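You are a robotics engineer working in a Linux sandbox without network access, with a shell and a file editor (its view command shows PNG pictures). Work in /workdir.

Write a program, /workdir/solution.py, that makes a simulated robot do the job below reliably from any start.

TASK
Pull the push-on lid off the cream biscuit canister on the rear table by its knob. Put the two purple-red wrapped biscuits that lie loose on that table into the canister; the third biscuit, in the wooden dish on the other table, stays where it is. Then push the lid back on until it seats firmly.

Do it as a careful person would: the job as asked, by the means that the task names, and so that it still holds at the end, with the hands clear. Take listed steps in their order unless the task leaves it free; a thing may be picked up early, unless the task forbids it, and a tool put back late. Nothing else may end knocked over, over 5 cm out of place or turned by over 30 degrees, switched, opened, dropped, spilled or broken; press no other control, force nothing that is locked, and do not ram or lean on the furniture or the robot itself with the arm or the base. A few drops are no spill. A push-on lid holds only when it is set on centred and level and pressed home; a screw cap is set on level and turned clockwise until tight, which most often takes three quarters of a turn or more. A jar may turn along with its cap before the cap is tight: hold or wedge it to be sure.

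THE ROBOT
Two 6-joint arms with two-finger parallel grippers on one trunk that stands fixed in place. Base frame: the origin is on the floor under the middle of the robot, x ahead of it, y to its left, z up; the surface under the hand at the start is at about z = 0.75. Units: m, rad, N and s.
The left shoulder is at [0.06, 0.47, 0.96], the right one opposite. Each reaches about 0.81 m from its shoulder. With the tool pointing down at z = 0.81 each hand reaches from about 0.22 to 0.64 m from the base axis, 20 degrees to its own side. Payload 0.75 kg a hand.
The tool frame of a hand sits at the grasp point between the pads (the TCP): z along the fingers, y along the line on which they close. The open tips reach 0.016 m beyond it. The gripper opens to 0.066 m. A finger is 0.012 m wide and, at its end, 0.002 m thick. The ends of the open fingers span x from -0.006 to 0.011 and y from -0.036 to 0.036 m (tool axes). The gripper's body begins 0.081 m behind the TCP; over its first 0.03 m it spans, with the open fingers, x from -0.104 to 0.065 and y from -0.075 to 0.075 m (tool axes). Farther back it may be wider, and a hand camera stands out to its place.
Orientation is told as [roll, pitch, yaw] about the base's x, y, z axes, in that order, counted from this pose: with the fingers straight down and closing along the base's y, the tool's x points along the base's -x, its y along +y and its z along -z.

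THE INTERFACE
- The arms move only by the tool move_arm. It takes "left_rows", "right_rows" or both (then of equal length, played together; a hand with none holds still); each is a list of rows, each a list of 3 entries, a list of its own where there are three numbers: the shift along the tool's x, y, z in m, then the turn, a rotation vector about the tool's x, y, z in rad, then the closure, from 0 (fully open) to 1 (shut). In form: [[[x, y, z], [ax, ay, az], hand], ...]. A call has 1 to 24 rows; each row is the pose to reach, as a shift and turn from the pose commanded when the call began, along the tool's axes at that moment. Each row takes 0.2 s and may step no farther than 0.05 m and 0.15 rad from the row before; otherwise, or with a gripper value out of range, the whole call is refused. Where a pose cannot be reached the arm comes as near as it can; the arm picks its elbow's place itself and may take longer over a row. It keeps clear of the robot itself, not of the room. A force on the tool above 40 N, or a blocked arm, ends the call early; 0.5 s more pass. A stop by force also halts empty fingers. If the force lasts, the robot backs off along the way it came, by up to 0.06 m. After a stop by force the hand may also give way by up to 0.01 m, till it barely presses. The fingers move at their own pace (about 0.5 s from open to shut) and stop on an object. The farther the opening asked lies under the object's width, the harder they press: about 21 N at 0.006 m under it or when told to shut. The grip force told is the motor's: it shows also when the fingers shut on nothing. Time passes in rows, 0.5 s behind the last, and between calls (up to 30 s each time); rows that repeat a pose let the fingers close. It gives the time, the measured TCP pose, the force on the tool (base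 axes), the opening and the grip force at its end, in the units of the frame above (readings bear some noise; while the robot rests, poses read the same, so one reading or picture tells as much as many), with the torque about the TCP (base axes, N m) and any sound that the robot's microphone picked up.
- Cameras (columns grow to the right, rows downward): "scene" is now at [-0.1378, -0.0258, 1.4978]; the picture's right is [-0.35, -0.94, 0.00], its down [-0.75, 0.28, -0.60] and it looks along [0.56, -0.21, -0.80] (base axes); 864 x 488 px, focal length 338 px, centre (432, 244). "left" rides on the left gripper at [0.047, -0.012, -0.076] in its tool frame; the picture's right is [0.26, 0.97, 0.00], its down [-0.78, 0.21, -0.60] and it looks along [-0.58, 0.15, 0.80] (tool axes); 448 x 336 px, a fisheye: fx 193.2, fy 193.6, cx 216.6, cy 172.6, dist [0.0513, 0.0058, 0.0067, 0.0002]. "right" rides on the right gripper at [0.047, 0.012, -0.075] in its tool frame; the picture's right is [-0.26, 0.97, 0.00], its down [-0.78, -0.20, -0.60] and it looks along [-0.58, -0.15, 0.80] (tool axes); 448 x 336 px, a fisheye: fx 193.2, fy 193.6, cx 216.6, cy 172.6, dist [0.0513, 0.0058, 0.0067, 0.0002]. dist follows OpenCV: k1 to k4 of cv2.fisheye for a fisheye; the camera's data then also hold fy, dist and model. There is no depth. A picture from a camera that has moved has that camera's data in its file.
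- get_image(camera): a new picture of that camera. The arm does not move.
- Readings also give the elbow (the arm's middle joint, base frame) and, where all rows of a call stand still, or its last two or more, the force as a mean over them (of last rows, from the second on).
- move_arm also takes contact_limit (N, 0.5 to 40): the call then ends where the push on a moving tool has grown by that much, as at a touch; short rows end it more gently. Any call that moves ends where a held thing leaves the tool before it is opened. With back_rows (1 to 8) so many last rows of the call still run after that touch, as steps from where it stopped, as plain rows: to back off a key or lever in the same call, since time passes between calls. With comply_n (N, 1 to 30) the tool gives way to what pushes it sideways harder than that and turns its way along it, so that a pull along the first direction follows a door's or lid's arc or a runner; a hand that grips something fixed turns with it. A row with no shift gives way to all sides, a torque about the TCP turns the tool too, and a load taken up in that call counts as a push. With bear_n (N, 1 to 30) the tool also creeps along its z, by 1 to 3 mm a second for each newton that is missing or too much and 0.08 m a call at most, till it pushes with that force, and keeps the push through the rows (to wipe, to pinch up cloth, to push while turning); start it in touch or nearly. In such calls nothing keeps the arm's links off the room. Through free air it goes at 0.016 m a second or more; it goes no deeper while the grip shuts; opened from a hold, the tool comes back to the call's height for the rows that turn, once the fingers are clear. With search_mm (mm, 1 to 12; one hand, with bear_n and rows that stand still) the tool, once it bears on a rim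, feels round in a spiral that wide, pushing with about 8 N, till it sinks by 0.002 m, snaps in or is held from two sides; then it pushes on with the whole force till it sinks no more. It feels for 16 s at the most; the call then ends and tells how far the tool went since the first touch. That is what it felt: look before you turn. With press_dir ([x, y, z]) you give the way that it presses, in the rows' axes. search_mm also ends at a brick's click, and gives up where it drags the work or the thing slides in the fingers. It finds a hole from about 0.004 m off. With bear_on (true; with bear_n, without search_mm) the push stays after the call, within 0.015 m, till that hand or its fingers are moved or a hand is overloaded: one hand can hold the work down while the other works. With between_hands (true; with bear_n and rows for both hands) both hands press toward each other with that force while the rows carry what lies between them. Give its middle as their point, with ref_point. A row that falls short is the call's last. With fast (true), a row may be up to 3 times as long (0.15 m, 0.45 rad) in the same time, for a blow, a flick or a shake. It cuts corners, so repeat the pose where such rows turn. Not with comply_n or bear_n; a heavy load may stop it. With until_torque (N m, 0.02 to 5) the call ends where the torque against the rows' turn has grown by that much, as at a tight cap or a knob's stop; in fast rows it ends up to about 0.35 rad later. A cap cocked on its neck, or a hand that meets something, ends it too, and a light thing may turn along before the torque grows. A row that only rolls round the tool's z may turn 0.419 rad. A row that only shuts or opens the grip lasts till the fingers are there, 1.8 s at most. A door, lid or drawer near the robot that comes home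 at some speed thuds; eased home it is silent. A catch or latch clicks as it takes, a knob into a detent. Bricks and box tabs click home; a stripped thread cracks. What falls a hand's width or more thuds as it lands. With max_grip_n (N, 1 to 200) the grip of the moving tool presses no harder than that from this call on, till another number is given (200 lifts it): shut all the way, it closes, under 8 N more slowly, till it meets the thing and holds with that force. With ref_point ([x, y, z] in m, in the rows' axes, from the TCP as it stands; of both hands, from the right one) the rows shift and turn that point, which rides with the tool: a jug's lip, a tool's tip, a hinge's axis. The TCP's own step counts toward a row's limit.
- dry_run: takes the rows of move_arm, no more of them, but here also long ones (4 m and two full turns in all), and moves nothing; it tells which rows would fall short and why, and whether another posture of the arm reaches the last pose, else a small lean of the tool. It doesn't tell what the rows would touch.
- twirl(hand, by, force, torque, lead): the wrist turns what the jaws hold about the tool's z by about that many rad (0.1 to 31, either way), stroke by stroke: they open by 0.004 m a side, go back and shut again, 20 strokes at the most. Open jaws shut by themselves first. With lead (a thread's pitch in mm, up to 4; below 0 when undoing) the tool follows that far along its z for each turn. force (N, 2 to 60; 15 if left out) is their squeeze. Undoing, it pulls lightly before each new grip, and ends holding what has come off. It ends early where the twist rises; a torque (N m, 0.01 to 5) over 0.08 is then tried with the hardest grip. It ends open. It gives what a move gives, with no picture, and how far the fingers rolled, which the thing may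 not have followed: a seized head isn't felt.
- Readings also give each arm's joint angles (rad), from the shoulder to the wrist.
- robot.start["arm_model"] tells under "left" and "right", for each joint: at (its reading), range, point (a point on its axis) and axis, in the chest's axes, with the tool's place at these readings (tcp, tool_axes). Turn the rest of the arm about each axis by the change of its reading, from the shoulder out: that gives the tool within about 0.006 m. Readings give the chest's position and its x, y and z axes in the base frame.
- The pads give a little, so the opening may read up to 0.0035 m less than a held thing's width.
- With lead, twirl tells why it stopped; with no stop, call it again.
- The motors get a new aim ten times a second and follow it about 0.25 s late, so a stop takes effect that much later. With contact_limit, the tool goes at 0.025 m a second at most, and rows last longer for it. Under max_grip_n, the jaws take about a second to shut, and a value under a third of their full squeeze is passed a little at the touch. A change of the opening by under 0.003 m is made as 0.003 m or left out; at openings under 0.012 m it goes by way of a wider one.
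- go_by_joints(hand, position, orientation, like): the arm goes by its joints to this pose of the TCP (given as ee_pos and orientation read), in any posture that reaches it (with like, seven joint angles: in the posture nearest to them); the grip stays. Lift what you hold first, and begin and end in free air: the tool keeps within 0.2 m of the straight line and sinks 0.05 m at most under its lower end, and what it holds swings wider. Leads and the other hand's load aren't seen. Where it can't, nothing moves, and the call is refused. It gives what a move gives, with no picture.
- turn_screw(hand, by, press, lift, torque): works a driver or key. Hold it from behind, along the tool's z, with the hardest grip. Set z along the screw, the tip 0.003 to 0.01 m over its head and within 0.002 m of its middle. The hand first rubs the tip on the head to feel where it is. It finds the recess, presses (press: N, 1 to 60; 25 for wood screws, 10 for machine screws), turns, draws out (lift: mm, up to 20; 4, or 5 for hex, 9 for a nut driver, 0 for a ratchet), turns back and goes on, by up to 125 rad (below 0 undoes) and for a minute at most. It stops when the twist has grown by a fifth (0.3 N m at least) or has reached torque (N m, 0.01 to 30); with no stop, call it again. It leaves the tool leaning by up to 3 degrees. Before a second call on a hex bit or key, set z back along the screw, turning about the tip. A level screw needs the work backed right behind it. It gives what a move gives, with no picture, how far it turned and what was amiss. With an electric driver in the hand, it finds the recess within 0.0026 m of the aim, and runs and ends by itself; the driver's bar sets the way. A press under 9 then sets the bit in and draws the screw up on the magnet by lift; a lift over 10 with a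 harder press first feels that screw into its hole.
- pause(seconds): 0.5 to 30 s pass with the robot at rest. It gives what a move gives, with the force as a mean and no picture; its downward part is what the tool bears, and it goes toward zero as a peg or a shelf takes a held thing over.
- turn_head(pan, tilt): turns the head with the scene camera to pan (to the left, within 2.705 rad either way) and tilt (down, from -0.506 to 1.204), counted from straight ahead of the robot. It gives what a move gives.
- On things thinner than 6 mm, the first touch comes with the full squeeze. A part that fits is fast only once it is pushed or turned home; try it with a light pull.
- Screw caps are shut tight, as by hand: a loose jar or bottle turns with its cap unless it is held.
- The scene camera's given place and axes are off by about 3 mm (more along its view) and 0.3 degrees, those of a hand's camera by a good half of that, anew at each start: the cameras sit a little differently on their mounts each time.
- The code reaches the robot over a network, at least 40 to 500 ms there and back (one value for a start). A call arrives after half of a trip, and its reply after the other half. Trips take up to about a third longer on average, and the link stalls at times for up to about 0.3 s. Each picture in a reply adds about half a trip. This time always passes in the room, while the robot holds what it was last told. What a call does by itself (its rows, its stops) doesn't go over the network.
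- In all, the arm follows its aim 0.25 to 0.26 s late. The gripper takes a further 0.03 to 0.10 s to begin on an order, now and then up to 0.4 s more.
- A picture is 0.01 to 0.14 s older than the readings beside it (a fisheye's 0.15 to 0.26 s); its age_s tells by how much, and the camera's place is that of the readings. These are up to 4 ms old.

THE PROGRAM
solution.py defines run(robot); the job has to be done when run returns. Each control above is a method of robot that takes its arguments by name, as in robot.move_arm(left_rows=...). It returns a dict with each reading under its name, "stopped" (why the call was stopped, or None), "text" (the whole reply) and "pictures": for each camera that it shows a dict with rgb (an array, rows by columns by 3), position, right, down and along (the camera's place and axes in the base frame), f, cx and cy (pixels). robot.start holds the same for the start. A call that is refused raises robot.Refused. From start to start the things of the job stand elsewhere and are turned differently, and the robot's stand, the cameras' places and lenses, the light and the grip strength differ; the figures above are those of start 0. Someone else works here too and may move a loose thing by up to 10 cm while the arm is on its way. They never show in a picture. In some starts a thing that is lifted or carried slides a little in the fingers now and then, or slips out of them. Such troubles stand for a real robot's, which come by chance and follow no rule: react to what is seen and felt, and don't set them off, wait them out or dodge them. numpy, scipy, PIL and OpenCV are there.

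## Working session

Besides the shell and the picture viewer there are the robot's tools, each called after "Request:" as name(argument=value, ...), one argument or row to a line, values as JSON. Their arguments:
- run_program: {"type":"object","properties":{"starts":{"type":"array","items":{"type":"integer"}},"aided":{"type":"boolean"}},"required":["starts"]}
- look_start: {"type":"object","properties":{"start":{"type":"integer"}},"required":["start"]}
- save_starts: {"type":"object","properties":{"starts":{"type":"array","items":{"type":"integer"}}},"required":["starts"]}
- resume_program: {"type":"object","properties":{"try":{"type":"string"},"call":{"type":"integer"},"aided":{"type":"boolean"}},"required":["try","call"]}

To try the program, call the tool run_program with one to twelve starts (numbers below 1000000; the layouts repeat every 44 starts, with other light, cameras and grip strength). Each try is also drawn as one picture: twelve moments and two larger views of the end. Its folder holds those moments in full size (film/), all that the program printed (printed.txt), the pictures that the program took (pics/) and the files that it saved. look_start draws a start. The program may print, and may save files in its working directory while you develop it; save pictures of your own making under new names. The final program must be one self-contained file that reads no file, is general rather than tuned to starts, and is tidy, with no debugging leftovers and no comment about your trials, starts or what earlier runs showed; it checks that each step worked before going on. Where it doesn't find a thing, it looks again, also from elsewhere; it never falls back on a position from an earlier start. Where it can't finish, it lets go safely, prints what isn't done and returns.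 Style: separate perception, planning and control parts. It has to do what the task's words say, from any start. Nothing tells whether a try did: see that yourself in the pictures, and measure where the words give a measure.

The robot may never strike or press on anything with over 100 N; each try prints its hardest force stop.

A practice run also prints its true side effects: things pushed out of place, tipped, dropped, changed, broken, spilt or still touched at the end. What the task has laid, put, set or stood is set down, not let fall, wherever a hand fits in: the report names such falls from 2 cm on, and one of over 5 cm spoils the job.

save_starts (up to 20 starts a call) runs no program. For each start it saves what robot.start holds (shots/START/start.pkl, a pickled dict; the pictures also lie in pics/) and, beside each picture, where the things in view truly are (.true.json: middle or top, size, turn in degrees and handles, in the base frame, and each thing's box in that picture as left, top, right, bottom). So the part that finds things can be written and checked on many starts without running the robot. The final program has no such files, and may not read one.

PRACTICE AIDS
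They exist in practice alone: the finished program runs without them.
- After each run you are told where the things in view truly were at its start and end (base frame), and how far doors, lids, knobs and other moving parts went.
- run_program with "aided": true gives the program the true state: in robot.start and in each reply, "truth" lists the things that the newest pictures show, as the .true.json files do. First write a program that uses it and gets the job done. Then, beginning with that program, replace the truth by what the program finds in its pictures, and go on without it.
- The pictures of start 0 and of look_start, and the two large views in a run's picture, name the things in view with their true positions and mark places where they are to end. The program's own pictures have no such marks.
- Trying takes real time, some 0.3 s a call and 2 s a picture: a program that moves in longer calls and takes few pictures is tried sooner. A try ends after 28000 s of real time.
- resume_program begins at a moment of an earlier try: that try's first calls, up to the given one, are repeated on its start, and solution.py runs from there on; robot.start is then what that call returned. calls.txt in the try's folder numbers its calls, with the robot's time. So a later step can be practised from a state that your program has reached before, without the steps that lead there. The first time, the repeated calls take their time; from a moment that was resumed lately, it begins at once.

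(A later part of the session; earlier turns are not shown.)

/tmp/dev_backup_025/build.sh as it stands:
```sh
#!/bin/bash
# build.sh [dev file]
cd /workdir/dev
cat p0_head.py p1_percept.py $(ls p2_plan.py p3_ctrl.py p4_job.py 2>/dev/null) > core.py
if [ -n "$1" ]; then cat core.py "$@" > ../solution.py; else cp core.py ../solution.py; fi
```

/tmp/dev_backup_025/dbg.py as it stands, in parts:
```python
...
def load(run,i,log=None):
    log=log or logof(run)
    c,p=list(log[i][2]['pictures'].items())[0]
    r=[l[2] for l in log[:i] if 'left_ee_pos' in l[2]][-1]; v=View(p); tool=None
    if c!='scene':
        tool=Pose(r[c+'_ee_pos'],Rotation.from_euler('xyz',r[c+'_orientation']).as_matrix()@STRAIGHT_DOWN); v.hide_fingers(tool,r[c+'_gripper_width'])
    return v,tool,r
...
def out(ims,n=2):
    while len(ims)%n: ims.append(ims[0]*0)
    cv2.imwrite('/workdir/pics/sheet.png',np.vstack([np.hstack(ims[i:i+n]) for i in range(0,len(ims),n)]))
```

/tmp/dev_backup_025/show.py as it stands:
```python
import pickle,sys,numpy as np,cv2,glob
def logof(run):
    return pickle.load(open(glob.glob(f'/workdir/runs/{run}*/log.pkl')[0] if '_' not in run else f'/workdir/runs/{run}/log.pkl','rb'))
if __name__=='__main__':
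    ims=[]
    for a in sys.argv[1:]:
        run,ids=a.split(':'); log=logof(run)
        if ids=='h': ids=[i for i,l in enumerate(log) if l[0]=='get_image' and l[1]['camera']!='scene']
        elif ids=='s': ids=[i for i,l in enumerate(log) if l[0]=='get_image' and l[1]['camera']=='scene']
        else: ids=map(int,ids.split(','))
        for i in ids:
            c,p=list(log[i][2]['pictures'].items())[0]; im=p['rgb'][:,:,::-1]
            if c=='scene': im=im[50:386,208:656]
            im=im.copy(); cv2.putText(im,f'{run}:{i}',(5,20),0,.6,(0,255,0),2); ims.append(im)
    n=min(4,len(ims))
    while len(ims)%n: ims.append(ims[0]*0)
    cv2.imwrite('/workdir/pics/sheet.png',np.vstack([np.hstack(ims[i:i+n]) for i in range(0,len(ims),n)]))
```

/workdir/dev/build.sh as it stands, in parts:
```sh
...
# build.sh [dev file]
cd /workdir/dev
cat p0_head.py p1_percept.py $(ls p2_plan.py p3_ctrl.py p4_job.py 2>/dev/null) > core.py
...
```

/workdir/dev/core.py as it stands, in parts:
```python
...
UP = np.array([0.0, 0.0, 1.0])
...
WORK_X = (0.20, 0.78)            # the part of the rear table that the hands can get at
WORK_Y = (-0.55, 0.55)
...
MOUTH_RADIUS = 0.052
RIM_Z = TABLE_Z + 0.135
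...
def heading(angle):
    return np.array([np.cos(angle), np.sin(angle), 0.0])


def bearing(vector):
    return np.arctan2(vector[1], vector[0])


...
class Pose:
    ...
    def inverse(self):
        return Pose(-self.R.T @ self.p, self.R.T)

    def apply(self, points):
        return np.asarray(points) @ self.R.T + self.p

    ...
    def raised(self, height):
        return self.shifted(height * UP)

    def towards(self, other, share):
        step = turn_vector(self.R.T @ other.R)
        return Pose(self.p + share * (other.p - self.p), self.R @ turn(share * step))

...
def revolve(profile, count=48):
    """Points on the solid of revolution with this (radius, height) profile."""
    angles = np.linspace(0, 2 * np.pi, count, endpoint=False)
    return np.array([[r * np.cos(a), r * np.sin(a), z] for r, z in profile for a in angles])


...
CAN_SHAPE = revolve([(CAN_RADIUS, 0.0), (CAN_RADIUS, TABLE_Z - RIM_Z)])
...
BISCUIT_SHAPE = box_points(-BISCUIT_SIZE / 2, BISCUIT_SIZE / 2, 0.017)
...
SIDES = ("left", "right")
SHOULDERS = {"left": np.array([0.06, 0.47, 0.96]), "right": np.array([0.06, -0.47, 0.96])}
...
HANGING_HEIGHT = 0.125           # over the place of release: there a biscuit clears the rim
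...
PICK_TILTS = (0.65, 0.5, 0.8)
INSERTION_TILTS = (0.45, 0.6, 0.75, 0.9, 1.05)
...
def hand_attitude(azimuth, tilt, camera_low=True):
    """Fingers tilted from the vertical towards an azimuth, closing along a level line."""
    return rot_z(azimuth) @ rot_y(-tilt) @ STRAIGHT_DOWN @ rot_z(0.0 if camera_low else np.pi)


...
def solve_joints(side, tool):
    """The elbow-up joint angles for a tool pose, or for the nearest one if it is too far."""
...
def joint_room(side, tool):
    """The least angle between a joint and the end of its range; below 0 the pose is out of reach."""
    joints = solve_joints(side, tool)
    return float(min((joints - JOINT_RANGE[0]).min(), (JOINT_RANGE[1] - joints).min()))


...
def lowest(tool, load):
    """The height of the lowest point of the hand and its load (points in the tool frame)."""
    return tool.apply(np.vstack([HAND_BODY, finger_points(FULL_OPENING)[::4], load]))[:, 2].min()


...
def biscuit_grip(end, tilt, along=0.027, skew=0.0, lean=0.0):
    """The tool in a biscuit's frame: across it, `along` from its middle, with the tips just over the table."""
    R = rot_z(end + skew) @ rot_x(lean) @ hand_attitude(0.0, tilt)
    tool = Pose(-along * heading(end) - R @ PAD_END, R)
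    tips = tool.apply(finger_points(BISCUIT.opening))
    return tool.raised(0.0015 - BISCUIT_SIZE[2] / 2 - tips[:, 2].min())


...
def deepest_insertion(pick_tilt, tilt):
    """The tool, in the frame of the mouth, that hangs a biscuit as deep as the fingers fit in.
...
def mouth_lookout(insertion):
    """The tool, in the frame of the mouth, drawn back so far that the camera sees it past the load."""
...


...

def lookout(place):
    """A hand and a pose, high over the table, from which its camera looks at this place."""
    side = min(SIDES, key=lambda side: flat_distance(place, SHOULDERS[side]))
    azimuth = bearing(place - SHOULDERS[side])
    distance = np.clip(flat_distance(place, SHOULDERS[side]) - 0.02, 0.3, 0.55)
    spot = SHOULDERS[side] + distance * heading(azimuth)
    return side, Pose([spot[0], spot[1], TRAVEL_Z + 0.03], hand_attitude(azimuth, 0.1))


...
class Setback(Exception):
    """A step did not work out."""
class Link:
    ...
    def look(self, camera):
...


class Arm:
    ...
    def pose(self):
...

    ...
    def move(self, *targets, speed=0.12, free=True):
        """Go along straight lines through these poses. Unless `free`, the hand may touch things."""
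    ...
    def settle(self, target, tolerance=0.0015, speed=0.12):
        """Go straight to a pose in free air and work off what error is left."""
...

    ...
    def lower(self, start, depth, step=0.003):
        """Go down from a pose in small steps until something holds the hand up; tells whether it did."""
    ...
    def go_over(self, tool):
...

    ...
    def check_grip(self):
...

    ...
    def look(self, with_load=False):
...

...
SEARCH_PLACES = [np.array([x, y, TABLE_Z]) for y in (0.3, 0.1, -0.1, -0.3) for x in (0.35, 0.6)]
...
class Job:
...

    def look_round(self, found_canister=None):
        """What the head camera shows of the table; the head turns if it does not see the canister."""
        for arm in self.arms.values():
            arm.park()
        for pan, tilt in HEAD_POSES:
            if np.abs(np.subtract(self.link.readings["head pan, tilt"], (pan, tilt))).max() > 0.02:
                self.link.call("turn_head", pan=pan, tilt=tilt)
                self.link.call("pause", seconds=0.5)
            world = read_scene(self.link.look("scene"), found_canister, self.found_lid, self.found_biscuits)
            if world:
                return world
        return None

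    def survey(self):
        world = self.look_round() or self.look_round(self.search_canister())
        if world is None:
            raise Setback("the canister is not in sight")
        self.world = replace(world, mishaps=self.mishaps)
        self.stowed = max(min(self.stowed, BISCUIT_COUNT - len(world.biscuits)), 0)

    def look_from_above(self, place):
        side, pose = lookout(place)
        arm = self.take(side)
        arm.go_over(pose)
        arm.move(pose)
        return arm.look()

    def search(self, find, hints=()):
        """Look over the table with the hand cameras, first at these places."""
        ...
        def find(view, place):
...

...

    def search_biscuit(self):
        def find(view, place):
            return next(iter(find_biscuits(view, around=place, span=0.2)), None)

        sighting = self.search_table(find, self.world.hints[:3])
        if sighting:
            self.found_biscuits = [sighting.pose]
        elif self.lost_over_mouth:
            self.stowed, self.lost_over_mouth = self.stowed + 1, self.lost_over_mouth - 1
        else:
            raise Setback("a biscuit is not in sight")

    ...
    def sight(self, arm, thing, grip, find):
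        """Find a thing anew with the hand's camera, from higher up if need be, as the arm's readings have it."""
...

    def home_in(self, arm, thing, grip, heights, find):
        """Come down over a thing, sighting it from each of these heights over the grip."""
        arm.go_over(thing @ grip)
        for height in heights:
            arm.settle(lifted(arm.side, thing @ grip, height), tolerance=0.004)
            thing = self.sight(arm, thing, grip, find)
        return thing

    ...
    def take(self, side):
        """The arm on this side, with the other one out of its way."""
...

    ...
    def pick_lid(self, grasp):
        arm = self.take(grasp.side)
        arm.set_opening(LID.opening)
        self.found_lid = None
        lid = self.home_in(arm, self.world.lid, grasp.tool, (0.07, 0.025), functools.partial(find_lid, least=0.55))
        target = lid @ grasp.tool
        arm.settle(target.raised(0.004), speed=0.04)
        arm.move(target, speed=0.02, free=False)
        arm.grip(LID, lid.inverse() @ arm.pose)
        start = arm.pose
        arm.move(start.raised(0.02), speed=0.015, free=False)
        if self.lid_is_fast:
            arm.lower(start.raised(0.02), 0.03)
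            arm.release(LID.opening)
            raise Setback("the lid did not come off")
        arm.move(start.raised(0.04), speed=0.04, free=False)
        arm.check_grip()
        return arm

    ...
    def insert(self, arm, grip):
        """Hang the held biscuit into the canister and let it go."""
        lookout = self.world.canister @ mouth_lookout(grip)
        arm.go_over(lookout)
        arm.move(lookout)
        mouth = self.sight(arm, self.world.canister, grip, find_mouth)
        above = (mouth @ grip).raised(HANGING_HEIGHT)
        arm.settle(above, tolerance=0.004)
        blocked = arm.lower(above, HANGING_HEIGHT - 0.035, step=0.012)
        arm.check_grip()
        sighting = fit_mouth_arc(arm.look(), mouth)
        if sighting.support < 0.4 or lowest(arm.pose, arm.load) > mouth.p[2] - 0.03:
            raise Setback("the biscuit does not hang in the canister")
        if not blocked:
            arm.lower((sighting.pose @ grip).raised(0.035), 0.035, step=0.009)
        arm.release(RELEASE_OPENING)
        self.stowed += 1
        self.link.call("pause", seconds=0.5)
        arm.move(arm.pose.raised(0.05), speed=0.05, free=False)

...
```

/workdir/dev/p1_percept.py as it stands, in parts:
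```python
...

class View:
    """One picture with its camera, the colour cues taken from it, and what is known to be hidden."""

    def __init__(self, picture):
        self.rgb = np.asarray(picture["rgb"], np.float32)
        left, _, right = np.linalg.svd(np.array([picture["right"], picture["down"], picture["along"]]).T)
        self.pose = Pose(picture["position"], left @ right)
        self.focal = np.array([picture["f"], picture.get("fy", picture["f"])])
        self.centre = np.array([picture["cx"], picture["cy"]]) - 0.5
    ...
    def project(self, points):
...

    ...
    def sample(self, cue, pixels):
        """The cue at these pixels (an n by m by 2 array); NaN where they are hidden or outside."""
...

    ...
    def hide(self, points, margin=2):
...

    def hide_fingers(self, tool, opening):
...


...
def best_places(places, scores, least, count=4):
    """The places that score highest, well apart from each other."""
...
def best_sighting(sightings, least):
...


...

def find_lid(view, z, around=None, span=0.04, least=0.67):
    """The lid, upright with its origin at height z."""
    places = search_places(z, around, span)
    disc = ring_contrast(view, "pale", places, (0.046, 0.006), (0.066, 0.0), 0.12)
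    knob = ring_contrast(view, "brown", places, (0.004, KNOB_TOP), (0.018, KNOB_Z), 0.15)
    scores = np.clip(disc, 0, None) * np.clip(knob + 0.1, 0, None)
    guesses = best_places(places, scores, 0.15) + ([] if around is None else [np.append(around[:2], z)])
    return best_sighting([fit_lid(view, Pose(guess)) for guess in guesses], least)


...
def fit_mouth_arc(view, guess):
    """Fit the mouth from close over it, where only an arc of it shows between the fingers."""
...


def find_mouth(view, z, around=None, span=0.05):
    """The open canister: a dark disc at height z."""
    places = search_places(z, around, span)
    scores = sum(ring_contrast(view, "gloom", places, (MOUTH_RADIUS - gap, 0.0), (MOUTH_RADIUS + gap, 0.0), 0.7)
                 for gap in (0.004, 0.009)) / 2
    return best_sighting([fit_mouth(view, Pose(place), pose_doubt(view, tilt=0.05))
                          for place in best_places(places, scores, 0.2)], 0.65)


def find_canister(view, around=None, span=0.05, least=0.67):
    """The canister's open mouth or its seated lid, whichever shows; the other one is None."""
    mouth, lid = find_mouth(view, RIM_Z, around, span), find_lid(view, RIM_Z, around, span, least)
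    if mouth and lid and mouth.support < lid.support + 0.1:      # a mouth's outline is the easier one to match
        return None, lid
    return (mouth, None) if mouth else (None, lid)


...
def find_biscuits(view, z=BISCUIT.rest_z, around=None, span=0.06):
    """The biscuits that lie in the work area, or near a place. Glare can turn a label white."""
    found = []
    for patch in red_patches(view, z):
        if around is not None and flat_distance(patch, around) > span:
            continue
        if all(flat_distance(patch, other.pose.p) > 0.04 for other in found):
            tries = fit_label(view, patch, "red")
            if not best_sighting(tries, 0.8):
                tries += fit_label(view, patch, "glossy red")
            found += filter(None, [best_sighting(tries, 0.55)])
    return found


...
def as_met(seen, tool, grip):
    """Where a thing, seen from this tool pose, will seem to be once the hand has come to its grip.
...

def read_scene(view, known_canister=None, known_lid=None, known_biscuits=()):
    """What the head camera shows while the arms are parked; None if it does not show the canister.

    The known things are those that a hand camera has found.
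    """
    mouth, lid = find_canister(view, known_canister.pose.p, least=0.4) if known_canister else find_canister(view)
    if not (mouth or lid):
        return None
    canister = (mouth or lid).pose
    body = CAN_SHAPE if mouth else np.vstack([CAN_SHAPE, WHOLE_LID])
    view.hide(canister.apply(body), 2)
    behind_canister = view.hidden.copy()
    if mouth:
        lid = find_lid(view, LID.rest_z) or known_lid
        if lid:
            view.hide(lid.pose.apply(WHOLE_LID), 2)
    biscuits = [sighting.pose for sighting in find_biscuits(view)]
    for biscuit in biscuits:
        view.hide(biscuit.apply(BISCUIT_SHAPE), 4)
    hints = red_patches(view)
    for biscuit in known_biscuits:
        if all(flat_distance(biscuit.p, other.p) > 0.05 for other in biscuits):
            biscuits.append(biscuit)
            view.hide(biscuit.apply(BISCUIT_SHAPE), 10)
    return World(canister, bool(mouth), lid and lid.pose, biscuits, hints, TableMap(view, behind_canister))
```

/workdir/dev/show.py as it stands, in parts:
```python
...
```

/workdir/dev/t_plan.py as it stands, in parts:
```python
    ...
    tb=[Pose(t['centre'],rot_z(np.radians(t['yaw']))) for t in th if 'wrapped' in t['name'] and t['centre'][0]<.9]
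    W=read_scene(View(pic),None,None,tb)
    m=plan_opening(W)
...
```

View /workdir/pics/sheet.png

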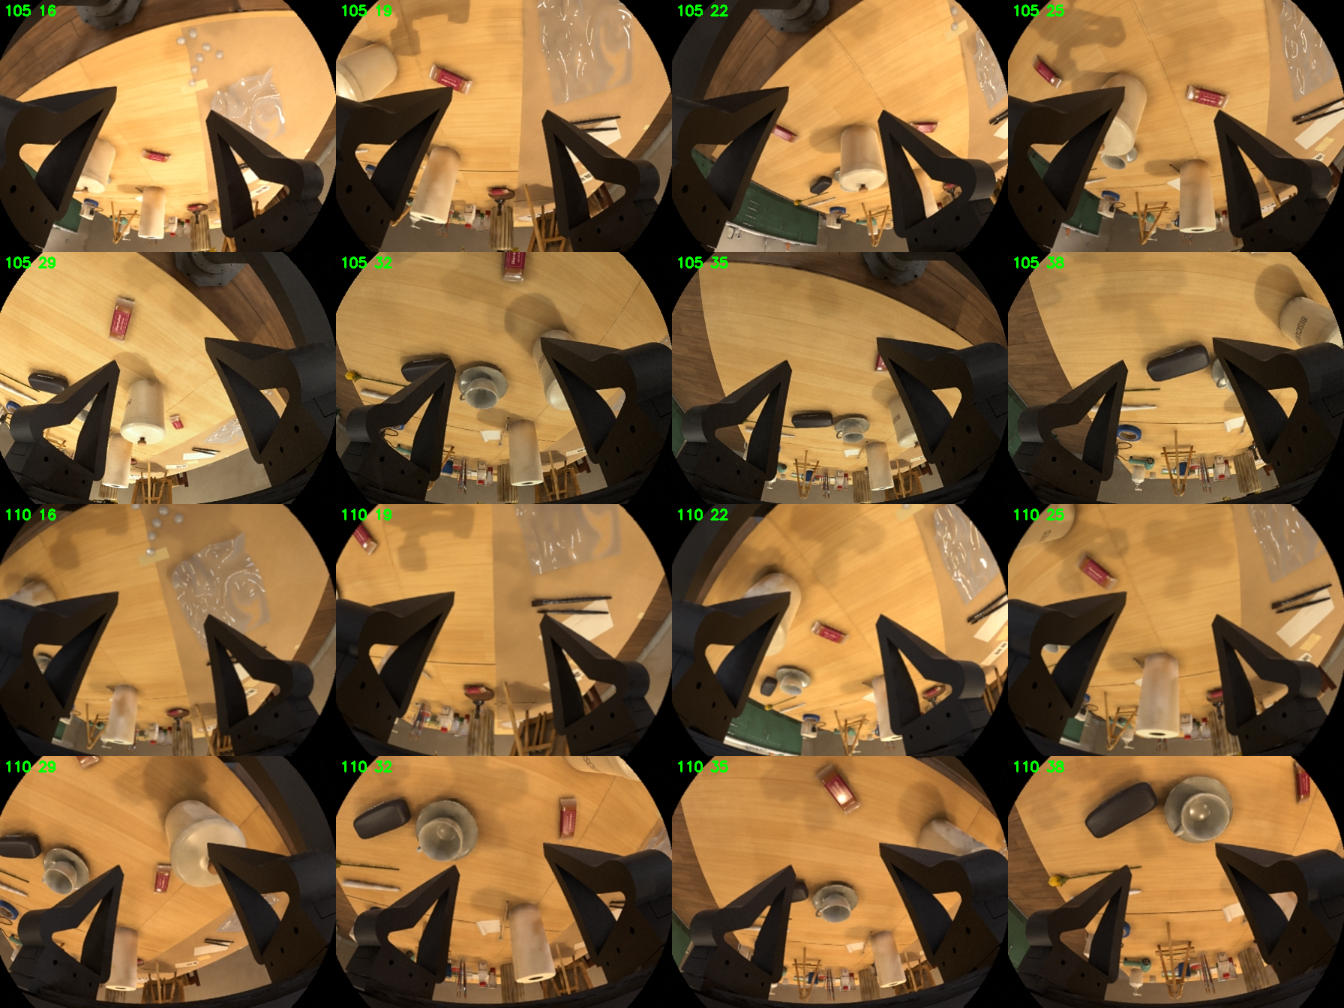

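```bash
cd /workdir/dev; cat > /tmp/sh.py <<'EOF'
import sys; sys.path.insert(0,'/workdir/dev')
from dbg import *
log=logof('026_start100')
pic=list(log[92][2]['pictures'].values())[0]
v,tool,r=load('026_start100',92,log)
cam=tool.inverse()@v.pose
ims=[]
for pt in PICK_TILTS:
  for t in INSERTION_TILTS:
    g=deepest_insertion(pt,t)
    if g is None: continue
    o=f'{pt} {t} look {mouth_lookout(g).p.round(3)} '
    for h,back in ((.125,0),(.125,.25),(.125,.5),(.10,0),(.08,0),(.035,0)):
        T=g.raised(h); T=T.towards(mouth_lookout(g),back); v.pose=T@cam
        v.hidden[:]=View(pic).hidden; v.hide_fingers(T,.034); L=biscuit_grip(0.,pt).inverse().apply(BISCUIT_SHAPE); v.hide(T.apply(L),6)
        px=v.project(revolve([(MOUTH_RADIUS,0)],72)); s=np.isfinite(v.sample('dark',px[None]))[0]
        o+=f' {s.mean():.2f}'
        if pt==.65 and back==0 and h in(.125,.08):
            im=cv2.cvtColor((1-v.hidden)*200,cv2.COLOR_GRAY2BGR)
            for u in px: cv2.circle(im,(int(u[0]),int(u[1])),2,(0,0,255),-1)
            cv2.putText(im,f'{t} {h}',(5,20),0,.6,(0,255,0),2); ims.append(cv2.resize(im,None,fx=.7,fy=.7))
    print(o,'low',g.apply(L)[:,2].min().round(3))
for i in (82,92):
    v,tool,r=load('026_start100',i,log); ims.append(cv2.resize(v.rgb[:,:,::-1].astype(np.uint8),None,fx=.7,fy=.7))
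out(ims,4)
EOF
python3 /tmp/sh.py; grep -h fit_mouth_arc ../runs/02[456]*/notes.txt | sed 's/.*seen/seen/' | python3 -c "
import sys,re,numpy as np
R=[(float(l[4:8]),*map(float,re.search(r'd\[(.*)\]',l)[1].split())) for l in sys.stdin]
R=np.array(R); d=np.hypot(R[:,1],R[:,2]); print(np.sort(d[R[:,0]<.33]).round(1)); print(np.sort(d[R[:,0]>=.33]).round(1))"
```

```text
0.65 0.45 look [-0.07  -0.     0.107]  0.28 0.28 0.44 0.28 0.29 0.51 low -0.097
0.65 0.6 look [-0.094 -0.     0.113]  0.31 0.31 0.39 0.28 0.25 0.29 low -0.093
0.65 0.75 look [-0.123 -0.     0.117]  0.42 0.28 0.25 0.31 0.28 0.22 low -0.089
0.65 0.9 look [-0.163 -0.     0.123]  0.46 0.31 0.08 0.42 0.29 0.22 low -0.081
0.65 1.05 look [-0.222  0.     0.131]  0.50 0.33 0.06 0.49 0.36 0.21 low -0.071
0.5 0.45 look [-0.07  -0.     0.107]  0.14 0.25 0.44 0.28 0.29 0.51 low -0.092
0.5 0.6 look [-0.094 -0.     0.113]  0.31 0.06 0.38 0.26 0.25 0.31 low -0.09
0.5 0.75 look [-0.124 -0.     0.119]  0.39 0.21 0.17 0.31 0.28 0.22 low -0.085
0.5 0.9 look [-0.163 -0.     0.123]  0.44 0.31 0.08 0.40 0.29 0.22 low -0.081
0.5 1.05 look [-0.22   0.     0.129]  0.49 0.35 0.03 0.50 0.39 0.24 low -0.073
0.8 0.45 look [-0.069 -0.     0.105]  0.26 0.51 0.44 0.28 0.28 0.50 low -0.102
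0.8 0.6 look [-0.093 -0.     0.111]  0.32 0.29 0.39 0.28 0.25 0.29 low -0.096
0.8 0.75 look [-0.123 -0.     0.117]  0.43 0.28 0.32 0.31 0.28 0.22 low -0.088
0.8 0.9 look [-0.167 -0.     0.127]  0.46 0.31 0.08 0.36 0.29 0.21 low -0.077
[ 1.2  1.5  1.7  2.   2.1  2.1  3.4  3.4  3.8  3.9  3.9  4.3  5.8  6.7
  6.8  7.1  7.6  8.3  8.7  9.3  9.4  9.8  9.8 10.8 14.1 17.7]
[0.6 0.7 0.8 1.  1.1 1.1 1.3 1.6 1.6 1.8 1.9 1.9 2.  2.1 2.1 2.2 2.2 2.8
 2.9 3.3 3.4 3.9 4.3 4.6 4.6 5.2 5.6 5.7 6. ]
```

View /workdir/pics/sheet.png

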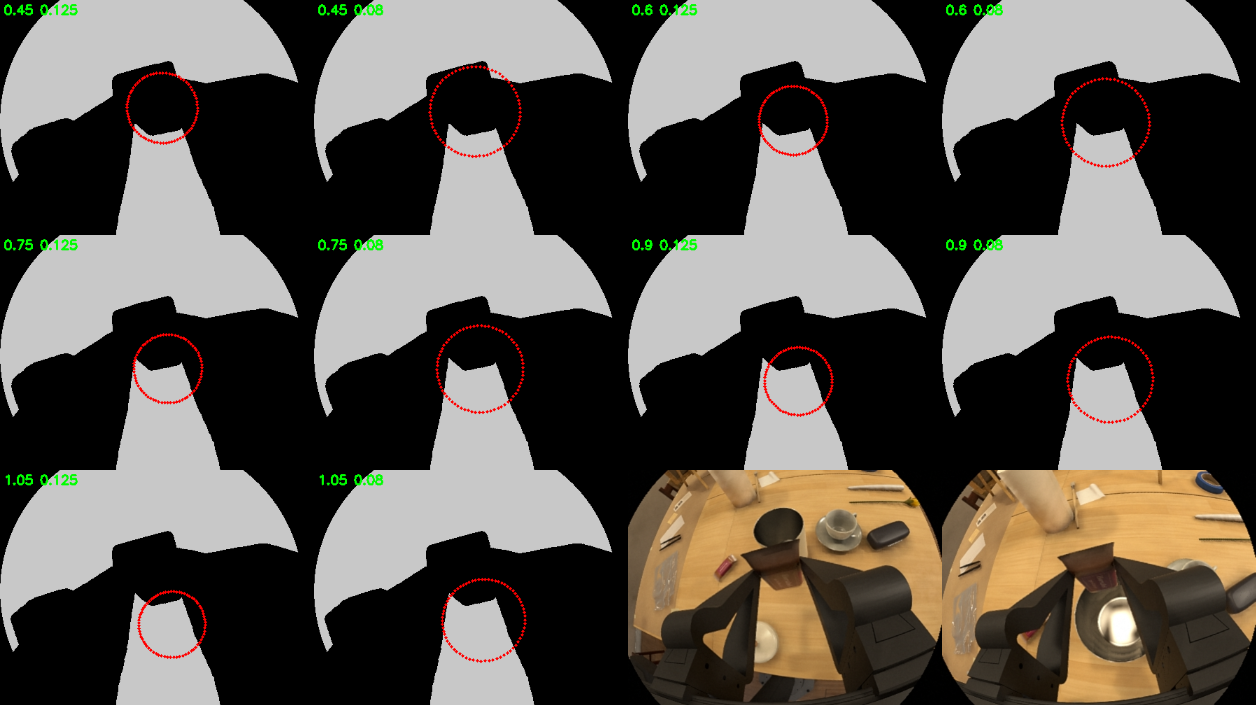

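```bash
cd /workdir/dev; python3 - <<'EOF'
def sub(f, a, b):
    s=open(f).read(); assert s.count(a)==1,(f,a,s.count(a)); open(f,'w').write(s.replace(a,b))
sub('p1_percept.py','def find_mouth(view, z, around=None, span=0.05):','def find_mouth(view, z, around=None, span=0.05, least=0.65):')
sub('p1_percept.py','for place in best_places(places, scores, 0.2)], 0.65)','for place in best_places(places, scores, 0.2)], least)')
sub('p1_percept.py','''def find_canister(view, around=None, span=0.05, least=0.67):
    """The canister's open mouth or its seated lid, whichever shows; the other one is None."""
    mouth, lid = find_mouth(view, RIM_Z, around, span), find_lid(view, RIM_Z, around, span, least)
    if mouth and lid and mouth.support < lid.support + 0.1:      # a mouth's outline is the easier one to match
        return None, lid
    return (mouth, None) if mouth else (None, lid)
''','''def find_canister(view, around=None, least=CLEAR):
    """The canister's open mouth and its seated lid: one of them at most is there, the other is None."""
    handicap = 0.18              # a mouth's outline is the easier one to match
    mouth, lid = find_mouth(view, RIM_Z, around, 0.08, least + handicap), find_lid(view, RIM_Z, around, 0.08, least)
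    if mouth and (lid is None or mouth.support - handicap > lid.support):
        return mouth, None
    return None, lid
''')
sub('p1_percept.py','span=0.04, least=0.67):','span=0.04, least=CLEAR):')
sub('p1_percept.py','''class View:''','''CLEAR, LIKELY, FAINT = 0.67, 0.55, 0.42      # shares of an outline that a picture has to bear out


class View:''')
sub('p1_percept.py','best_sighting(tries, 0.55)','best_sighting(tries, LIKELY)')
sub('p1_percept.py','span=0.05, least=0.65):','span=0.05, least=CLEAR):')
sub('p4_job.py','least=0.55)','least=LIKELY)')
sub('p1_percept.py','''def read_scene(view, known_canister=None, known_lid=None, known_biscuits=()):
    """What the head camera shows while the arms are parked; None if it does not show the canister.

    The known things are those that a hand camera has found.
    """
    mouth, lid = find_canister(view, known_canister.pose.p, least=0.4) if known_canister else find_canister(view)
''','''def read_scene(view, around=None, least=CLEAR, known_lid=None, known_biscuits=()):
    """What the head camera shows while the arms are parked; None if it does not show the canister.

    `around` and `least` guide the search for the canister. The known things are those
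    that only a hand camera has shown.
    """
    mouth, lid = find_canister(view, around, least)
''')
sub('p4_job.py','def look_round(self, found_canister=None):','def look_round(self, around=None, least=CLEAR):')
sub('p4_job.py','self.link.look("scene"), found_canister, self','self.link.look("scene"), around, least, self')
sub('p4_job.py','self.look_round(self.search_canister())','self.look_round(self.search_canister(), FAINT)')
s=open('p4_job.py').read()
a=s.index('    def look_from_above'); b=s.index('    def search_biscuit')
s=s[:a]+'''    def look_from(self, side, pose):
        arm = self.take(side)
        arm.go_over(pose)
        arm.move(pose)
        return arm.look()

    def search_canister(self):
        """About where the hand cameras see the canister from high up; None if they do not."""
        for side in SIDES:
            mouth, lid = find_canister(self.look_from(side, overlook(side)), least=LIKELY)
            if mouth or lid:
                return (mouth or lid).pose.p
        return None

    def search_table(self, find, hints=()):
        """Look for a thing with the hand cameras, first where the head camera sees badly."""
        def look_at(place):
            view = self.look_from(*lookout(place))
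            view.hide(self.world.canister.apply(CAN_SHAPE))
            return find(view, place)

        for place in [*hints, self.world.canister.p + [0.12, 0, 0], *SEARCH_PLACES]:
            glimpse = look_at(place)
            if glimpse:
                closer = look_at(glimpse.pose.p)
                return max(filter(None, (glimpse, closer)), key=lambda sighting: sighting.support * sighting.seen)
        return None

'''+s[b:]
open('p4_job.py','w').write(s)
sub('p2_plan.py','''def lookout(place):''','''def overlook(side):
    """A pose from which a hand's camera has the middle of the table in view, clear of the fingers."""
    azimuth = bearing(np.array([np.mean(WORK_X), np.mean(WORK_Y), 0]) - SHOULDERS[side])
    return Pose(SHOULDERS[side] + 0.38 * heading(azimuth) + 0.16 * UP, hand_attitude(azimuth, 0.6))


def lookout(place):''')
sub('p4_job.py','''        lookout = self.world.canister @ mouth_lookout(grip)
        arm.go_over(lookout)
        arm.move(lookout)
        mouth = self.sight(arm, self.world.canister, grip, find_mouth)
        above = (mouth @ grip).raised(HANGING_HEIGHT)
        arm.settle(above, tolerance=0.004)
        blocked = arm.lower(above, HANGING_HEIGHT - 0.035, step=0.012)
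        arm.check_grip()
        sighting = fit_mouth_arc(arm.look(), mouth)
        if sighting.support < 0.4 or lowest(arm.pose, arm.load) > mouth.p[2] - 0.03:
            raise Setback("the biscuit does not hang in the canister")
        if not blocked:
            arm.lower((sighting.pose @ grip).raised(0.035), 0.035, step=0.009)
''','''        drawn_back = self.world.canister @ mouth_lookout(grip)
        arm.go_over(drawn_back)
        arm.move(drawn_back)
        mouth = self.sight(arm, self.world.canister, grip, find_mouth)
        arm.move((mouth @ grip).raised(HANGING_HEIGHT))
        mouth = self.sight_rim(arm, mouth, grip, LIKELY) or mouth
        above = (mouth @ grip).raised(HANGING_HEIGHT)
        arm.settle(above, tolerance=0.004)
        blocked = arm.lower(above, HANGING_HEIGHT - 0.035, step=0.012)
        arm.check_grip()
        mouth = self.sight_rim(arm, mouth, grip, FAINT)
        if mouth is None or lowest(arm.pose, arm.load) > mouth.p[2] - 0.03:
            raise Setback("the biscuit does not hang in the canister")
        if not blocked:
            arm.lower((mouth @ grip).raised(0.035), 0.035, step=0.009)
''')
sub('p4_job.py','''    def home_in(self''','''    def sight_rim(self, arm, mouth, grip, least):
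        """The mouth, corrected by the arc of it that shows between the fingers; None if none does."""
        sighting = fit_mouth_arc(arm.look(), mouth)
        return as_met(sighting.pose, arm.pose, grip) if sighting.support > least else None

    def home_in(self''')
for f in ('t_plan.py','t_mc.py'):
    s=open(f).read().replace('read_scene(View(pic),None,None,tb)','read_scene(View(pic),known_biscuits=tb)'); open(f,'w').write(s)
EOF
cat > d_blind.py <<'EOF'
_fl = fit_lid
def fit_lid(view, guess):
    s = _fl(view, guess)
    return replace(s, support=s.support * .62) if view.fisheye is None and guess.p[2] > .8 else s
EOF
./build.sh dwrap.py d_blind.py;  awk 'length>120{print FILENAME": "FNR": "length}' p?_*.py; python3 -c "
from core import *
for s in SIDES: print(solve_joints(s,overlook(s)).round(2), joint_room(s,overlook(s)))"
```

```text
[-0.83 -0.3   1.8   0.    1.04  0.  ] 0.9405969122444938
[ 0.83 -0.3   1.8  -0.    1.04 -0.  ] 0.9405969122444938
```

Request:
run_program(
  starts=[88,100,105,107,110,116,142],
  aided=true,
)

```text
start 88: the program ran to its end; ended at 889 s after 496 calls; force stops 0; side effects: none; picture: runs/027_start88/film.png
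truly, at the start (base frame, m): biscuit canister middle [0.333, 0.039, 0.817], turned 61.0 degrees; wrapped biscuit middle [0.313, -0.195, 0.758], turned -47.0 degrees; wrapped biscuit middle [0.356, 0.191, 0.758], turned -179.0 degrees; lid middle [0.333, 0.039, 0.893], turned 61.0 degrees; coffee cup middle [0.453, -0.133, 0.783], turned -55.0 degrees; saucer middle [0.446, -0.123, 0.76], turned 90.0 degrees; glasses case lid middle [0.438, -0.278, 0.779], turned to -0.0 degrees (shut 0.0, open 95.0); glasses case middle [0.438, -0.278, 0.759], turned 114.0 degrees; glass pebble middle [0.226, 0.335, 0.753], turned -110.0 degrees
truly, at the end (base frame, m): biscuit canister middle [0.333, 0.04, 0.817], turned 61.0 degrees; wrapped biscuit middle [0.318, -0.196, 0.767], turned -35.0 degrees; wrapped biscuit middle [0.333, 0.04, 0.769], turned -16.0 degrees; plastic wrapping film middle [0.458, 0.48, 0.754], its own corners [[0.619, 0.426, 0.758], [0.542, 0.63, 0.754], [0.304, 0.524, 0.762], [0.375, 0.371, 0.782]], 90% lying open; glasses case lid middle [0.438, -0.278, 0.779], turned to -0.0 degrees (shut 0.0, open 95.0); glasses case middle [0.438, -0.278, 0.759], turned 114.0 degrees; lid middle [0.56, 0.327, 0.772], turned 106.0 degrees
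truly, parts that move: glasses case lid turns from 0 (shut) to 95 (open) degrees: -0 at the start, -0 to -0 on the way, -0 at the end
Setback: the right arm was stopped (stopped in row 5 (right hand): the held thing left the tool; the commanded pose is now the measured one).
Setback: a biscuit is not in sight.
Setback: a biscuit is not in sight.
Setback: a biscuit is not in sight.
Setback: a biscuit is not in sight.
Setback: a thing is not where it was seen.
Setback: a thing is not where it was seen.
Setback: a biscuit is not in sight.
Setback: a thing is not where it was seen.
Setback: a biscuit is not in sight.
Setback: a thing is not where it was seen.
Setback: a biscuit is not in sight.
Not done: 1 of the biscuits did not get into the canister, and the lid has not been pushed home over both biscuits.
END lid[ 227.  287. -121.] t0 can[0.333, 0.04, 0.817] t0 [[0.318, -0.196, 0.767], [0.333, 0.04, 0.769]]

start 100: the program ran to its end; ended at 393 s after 230 calls; force stops 0; side effects: none; picture: runs/027_start100/film.png
truly, at the start (base frame, m): biscuit canister middle [0.621, -0.115, 0.817], turned -179.0 degrees; wrapped biscuit middle [0.454, -0.284, 0.758], turned -11.0 degrees; wrapped biscuit middle [0.593, 0.098, 0.758], turned 139.0 degrees; lid middle [0.621, -0.115, 0.893], turned -179.0 degrees
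truly, at the end (base frame, m): biscuit canister middle [0.62, -0.114, 0.817], turned -178.0 degrees; glass pebble middle [0.389, 0.349, 0.753], turned 130.0 degrees; glass pebble middle [0.419, 0.339, 0.753], turned 90.0 degrees; plastic wrapping film middle [0.558, 0.48, 0.754], its own corners [[0.72, 0.426, 0.758], [0.642, 0.629, 0.754], [0.404, 0.524, 0.762], [0.475, 0.371, 0.782]], 90% lying open
truly, parts that move: glasses case lid turns from 0 (shut) to 95 (open) degrees: -0 at the start, -0 to -0 on the way, -0 at the end
Setback: the right hand does not hold what it should.
Done: both biscuits are in the canister, and the lid has snapped home.
END unseen bis[0.62, -0.114, 0.817]t0 []

start 105: the program ran to its end; ended at 466 s after 254 calls; force stops 0; side effects: none; picture: runs/027_start105/film.png
truly, at the start (base frame, m): biscuit canister middle [0.573, 0.008, 0.817], turned 18.0 degrees; wrapped biscuit middle [0.422, -0.157, 0.758], turned -164.0 degrees; wrapped biscuit middle [0.64, 0.189, 0.758], turned -122.0 degrees; lid middle [0.573, 0.008, 0.893], turned 18.0 degrees
truly, at the end (base frame, m): biscuit canister middle [0.572, 0.008, 0.817], turned 18.0 degrees; glass pebble middle [0.389, 0.349, 0.753], turned 130.0 degrees; plastic wrapping film middle [0.558, 0.48, 0.754], its own corners [[0.72, 0.426, 0.758], [0.642, 0.629, 0.754], [0.404, 0.524, 0.762], [0.475, 0.371, 0.782]], 90% lying open
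truly, parts that move: glasses case lid turns from 0 (shut) to 95 (open) degrees: -0 at the start, -0 to -0 on the way, -0 at the end
Setback: the biscuit does not hang in the canister.
Done: both biscuits are in the canister, and the lid has snapped home.
END unseen bis[0.572, 0.008, 0.817]t0 wra[0.572, 0.009, 0.771]t166 wra[0.576, -0.008, 0.79]t131 [[0.572, 0.009, 0.771], [0.576, -0.008, 0.79]]

start 107: the program ran to its end; ended at 397 s after 223 calls; force stops 0; side effects: none; picture: runs/027_start107/film.png
truly, at the start (base frame, m): biscuit canister middle [0.551, -0.011, 0.817], turned 142.0 degrees; wrapped biscuit middle [0.48, -0.186, 0.758], turned 120.0 degrees; wrapped biscuit middle [0.475, 0.13, 0.758], turned 8.0 degrees; lid middle [0.551, -0.011, 0.893], turned 142.0 degrees; coffee cup middle [0.609, -0.183, 0.783], turned -55.0 degrees; saucer middle [0.602, -0.173, 0.76], turned 90.0 degrees; glasses case lid middle [0.593, -0.328, 0.779], turned to -0.0 degrees (shut 0.0, open 95.0); glasses case middle [0.593, -0.328, 0.759], turned 114.0 degrees
truly, at the end (base frame, m): biscuit canister middle [0.55, -0.012, 0.817], turned 142.0 degrees; plastic wrapping film middle [0.508, 0.43, 0.754], its own corners [[0.67, 0.376, 0.758], [0.592, 0.579, 0.754], [0.354, 0.474, 0.762], [0.425, 0.321, 0.782]], 90% lying open; glass pebble middle [0.339, 0.299, 0.753], turned 130.0 degrees
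truly, parts that move: glasses case lid turns from 0 (shut) to 95 (open) degrees: -0 at the start, -0 to -0 on the way, -0 at the end
Setback: the right hand does not hold what it should.
Setback: the canister is not in sight.
Done: both biscuits are in the canister, and the lid has snapped home.
END unseen bis[0.55, -0.012, 0.817]t0 []

start 110: the program ran to its end; ended at 393 s after 231 calls; force stops 0; side effects: none; picture: runs/027_start110/film.png
truly, at the start (base frame, m): biscuit canister middle [0.333, -0.033, 0.817], turned 81.0 degrees; wrapped biscuit middle [0.299, -0.299, 0.758], turned 49.0 degrees; wrapped biscuit middle [0.491, 0.002, 0.758], turned 27.0 degrees; lid middle [0.333, -0.033, 0.893], turned 81.0 degrees; coffee cup middle [0.598, -0.25, 0.783], turned -55.0 degrees; glasses case lid middle [0.583, -0.395, 0.779], turned to -0.0 degrees (shut 0.0, open 95.0); saucer middle [0.591, -0.24, 0.76], turned 90.0 degrees; glasses case middle [0.583, -0.395, 0.759], turned 114.0 degrees
truly, at the end (base frame, m): biscuit canister middle [0.334, -0.034, 0.817], turned 79.0 degrees; plastic wrapping film middle [0.458, 0.43, 0.754], its own corners [[0.62, 0.376, 0.758], [0.542, 0.579, 0.754], [0.304, 0.474, 0.762], [0.375, 0.321, 0.782]], 90% lying open; glasses case lid middle [0.583, -0.395, 0.779], turned to -0.0 degrees (shut 0.0, open 95.0); glass pebble middle [0.319, 0.289, 0.753], turned 90.0 degrees
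truly, parts that move: glasses case lid turns from 0 (shut) to 95 (open) degrees: -0 at the start, -0 to -0 on the way, -0 at the end
Done: both biscuits are in the canister, and the lid has snapped home.
END unseen bis[0.334, -0.034, 0.817]t0 wra[0.334, -0.034, 0.769]t12 wra[0.335, -0.034, 0.786]t13 [[0.334, -0.034, 0.769], [0.335, -0.034, 0.786]]

start 116: the program ran to its end; ended at 427 s after 247 calls; force stops 0; side effects: none; picture: runs/027_start116/film.png
truly, at the start (base frame, m): biscuit canister middle [0.472, 0.099, 0.817], turned -76.0 degrees; wrapped biscuit middle [0.447, -0.166, 0.758], turned -174.0 degrees; wrapped biscuit middle [0.517, 0.211, 0.758], turned 177.0 degrees; lid middle [0.472, 0.099, 0.893], turned -76.0 degrees
truly, at the end (base frame, m): biscuit canister middle [0.473, 0.099, 0.817], turned -74.0 degrees; glass pebble middle [0.419, 0.339, 0.753], turned 90.0 degrees; plastic wrapping film middle [0.558, 0.48, 0.754], its own corners [[0.72, 0.426, 0.758], [0.642, 0.629, 0.754], [0.404, 0.524, 0.762], [0.475, 0.371, 0.782]], 90% lying open
truly, parts that move: glasses case lid turns from 0 (shut) to 95 (open) degrees: -0 at the start, -0 to -0 on the way, -0 at the end
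Setback: the lid did not slip over the rim.
Done: both biscuits are in the canister, and the lid has snapped home.
END unseen bis[0.473, 0.099, 0.817]t0 []

start 142: the program ran to its end; ended at 281 s after 183 calls; force stops 0; side effects: none; picture: runs/027_start142/film.png
truly, at the start (base frame, m): biscuit canister middle [0.457, 0.255, 0.817], turned -69.0 degrees; wrapped biscuit middle [0.374, 0.027, 0.758], turned -73.0 degrees; wrapped biscuit middle [0.4, 0.379, 0.758], turned 30.0 degrees; lid middle [0.457, 0.255, 0.893], turned -69.0 degrees; glasses case lid middle [0.583, -0.169, 0.779], turned to -0.0 degrees (shut 0.0, open 95.0); silk tulip middle [0.745, -0.413, 0.762], turned -88.0 degrees
truly, at the end (base frame, m): biscuit canister middle [0.456, 0.256, 0.817], turned -69.0 degrees; lid middle [0.456, 0.256, 0.892], turned -69.0 degrees; plastic wrapping film middle [0.458, 0.53, 0.754], its own corners [[0.62, 0.476, 0.757], [0.542, 0.68, 0.751], [0.301, 0.575, 0.758], [0.376, 0.414, 0.78]], 92% lying open
truly, parts that move: glasses case lid turns from 0 (shut) to 95 (open) degrees: -0 at the start, -0 to -0 on the way, -0 at the end
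Done: both biscuits are in the canister, and the lid has snapped home.
END lid[ 0.  0. -1.] t0 can[0.456, 0.256, 0.817] t0 [[0.456, 0.256, 0.769]]
```

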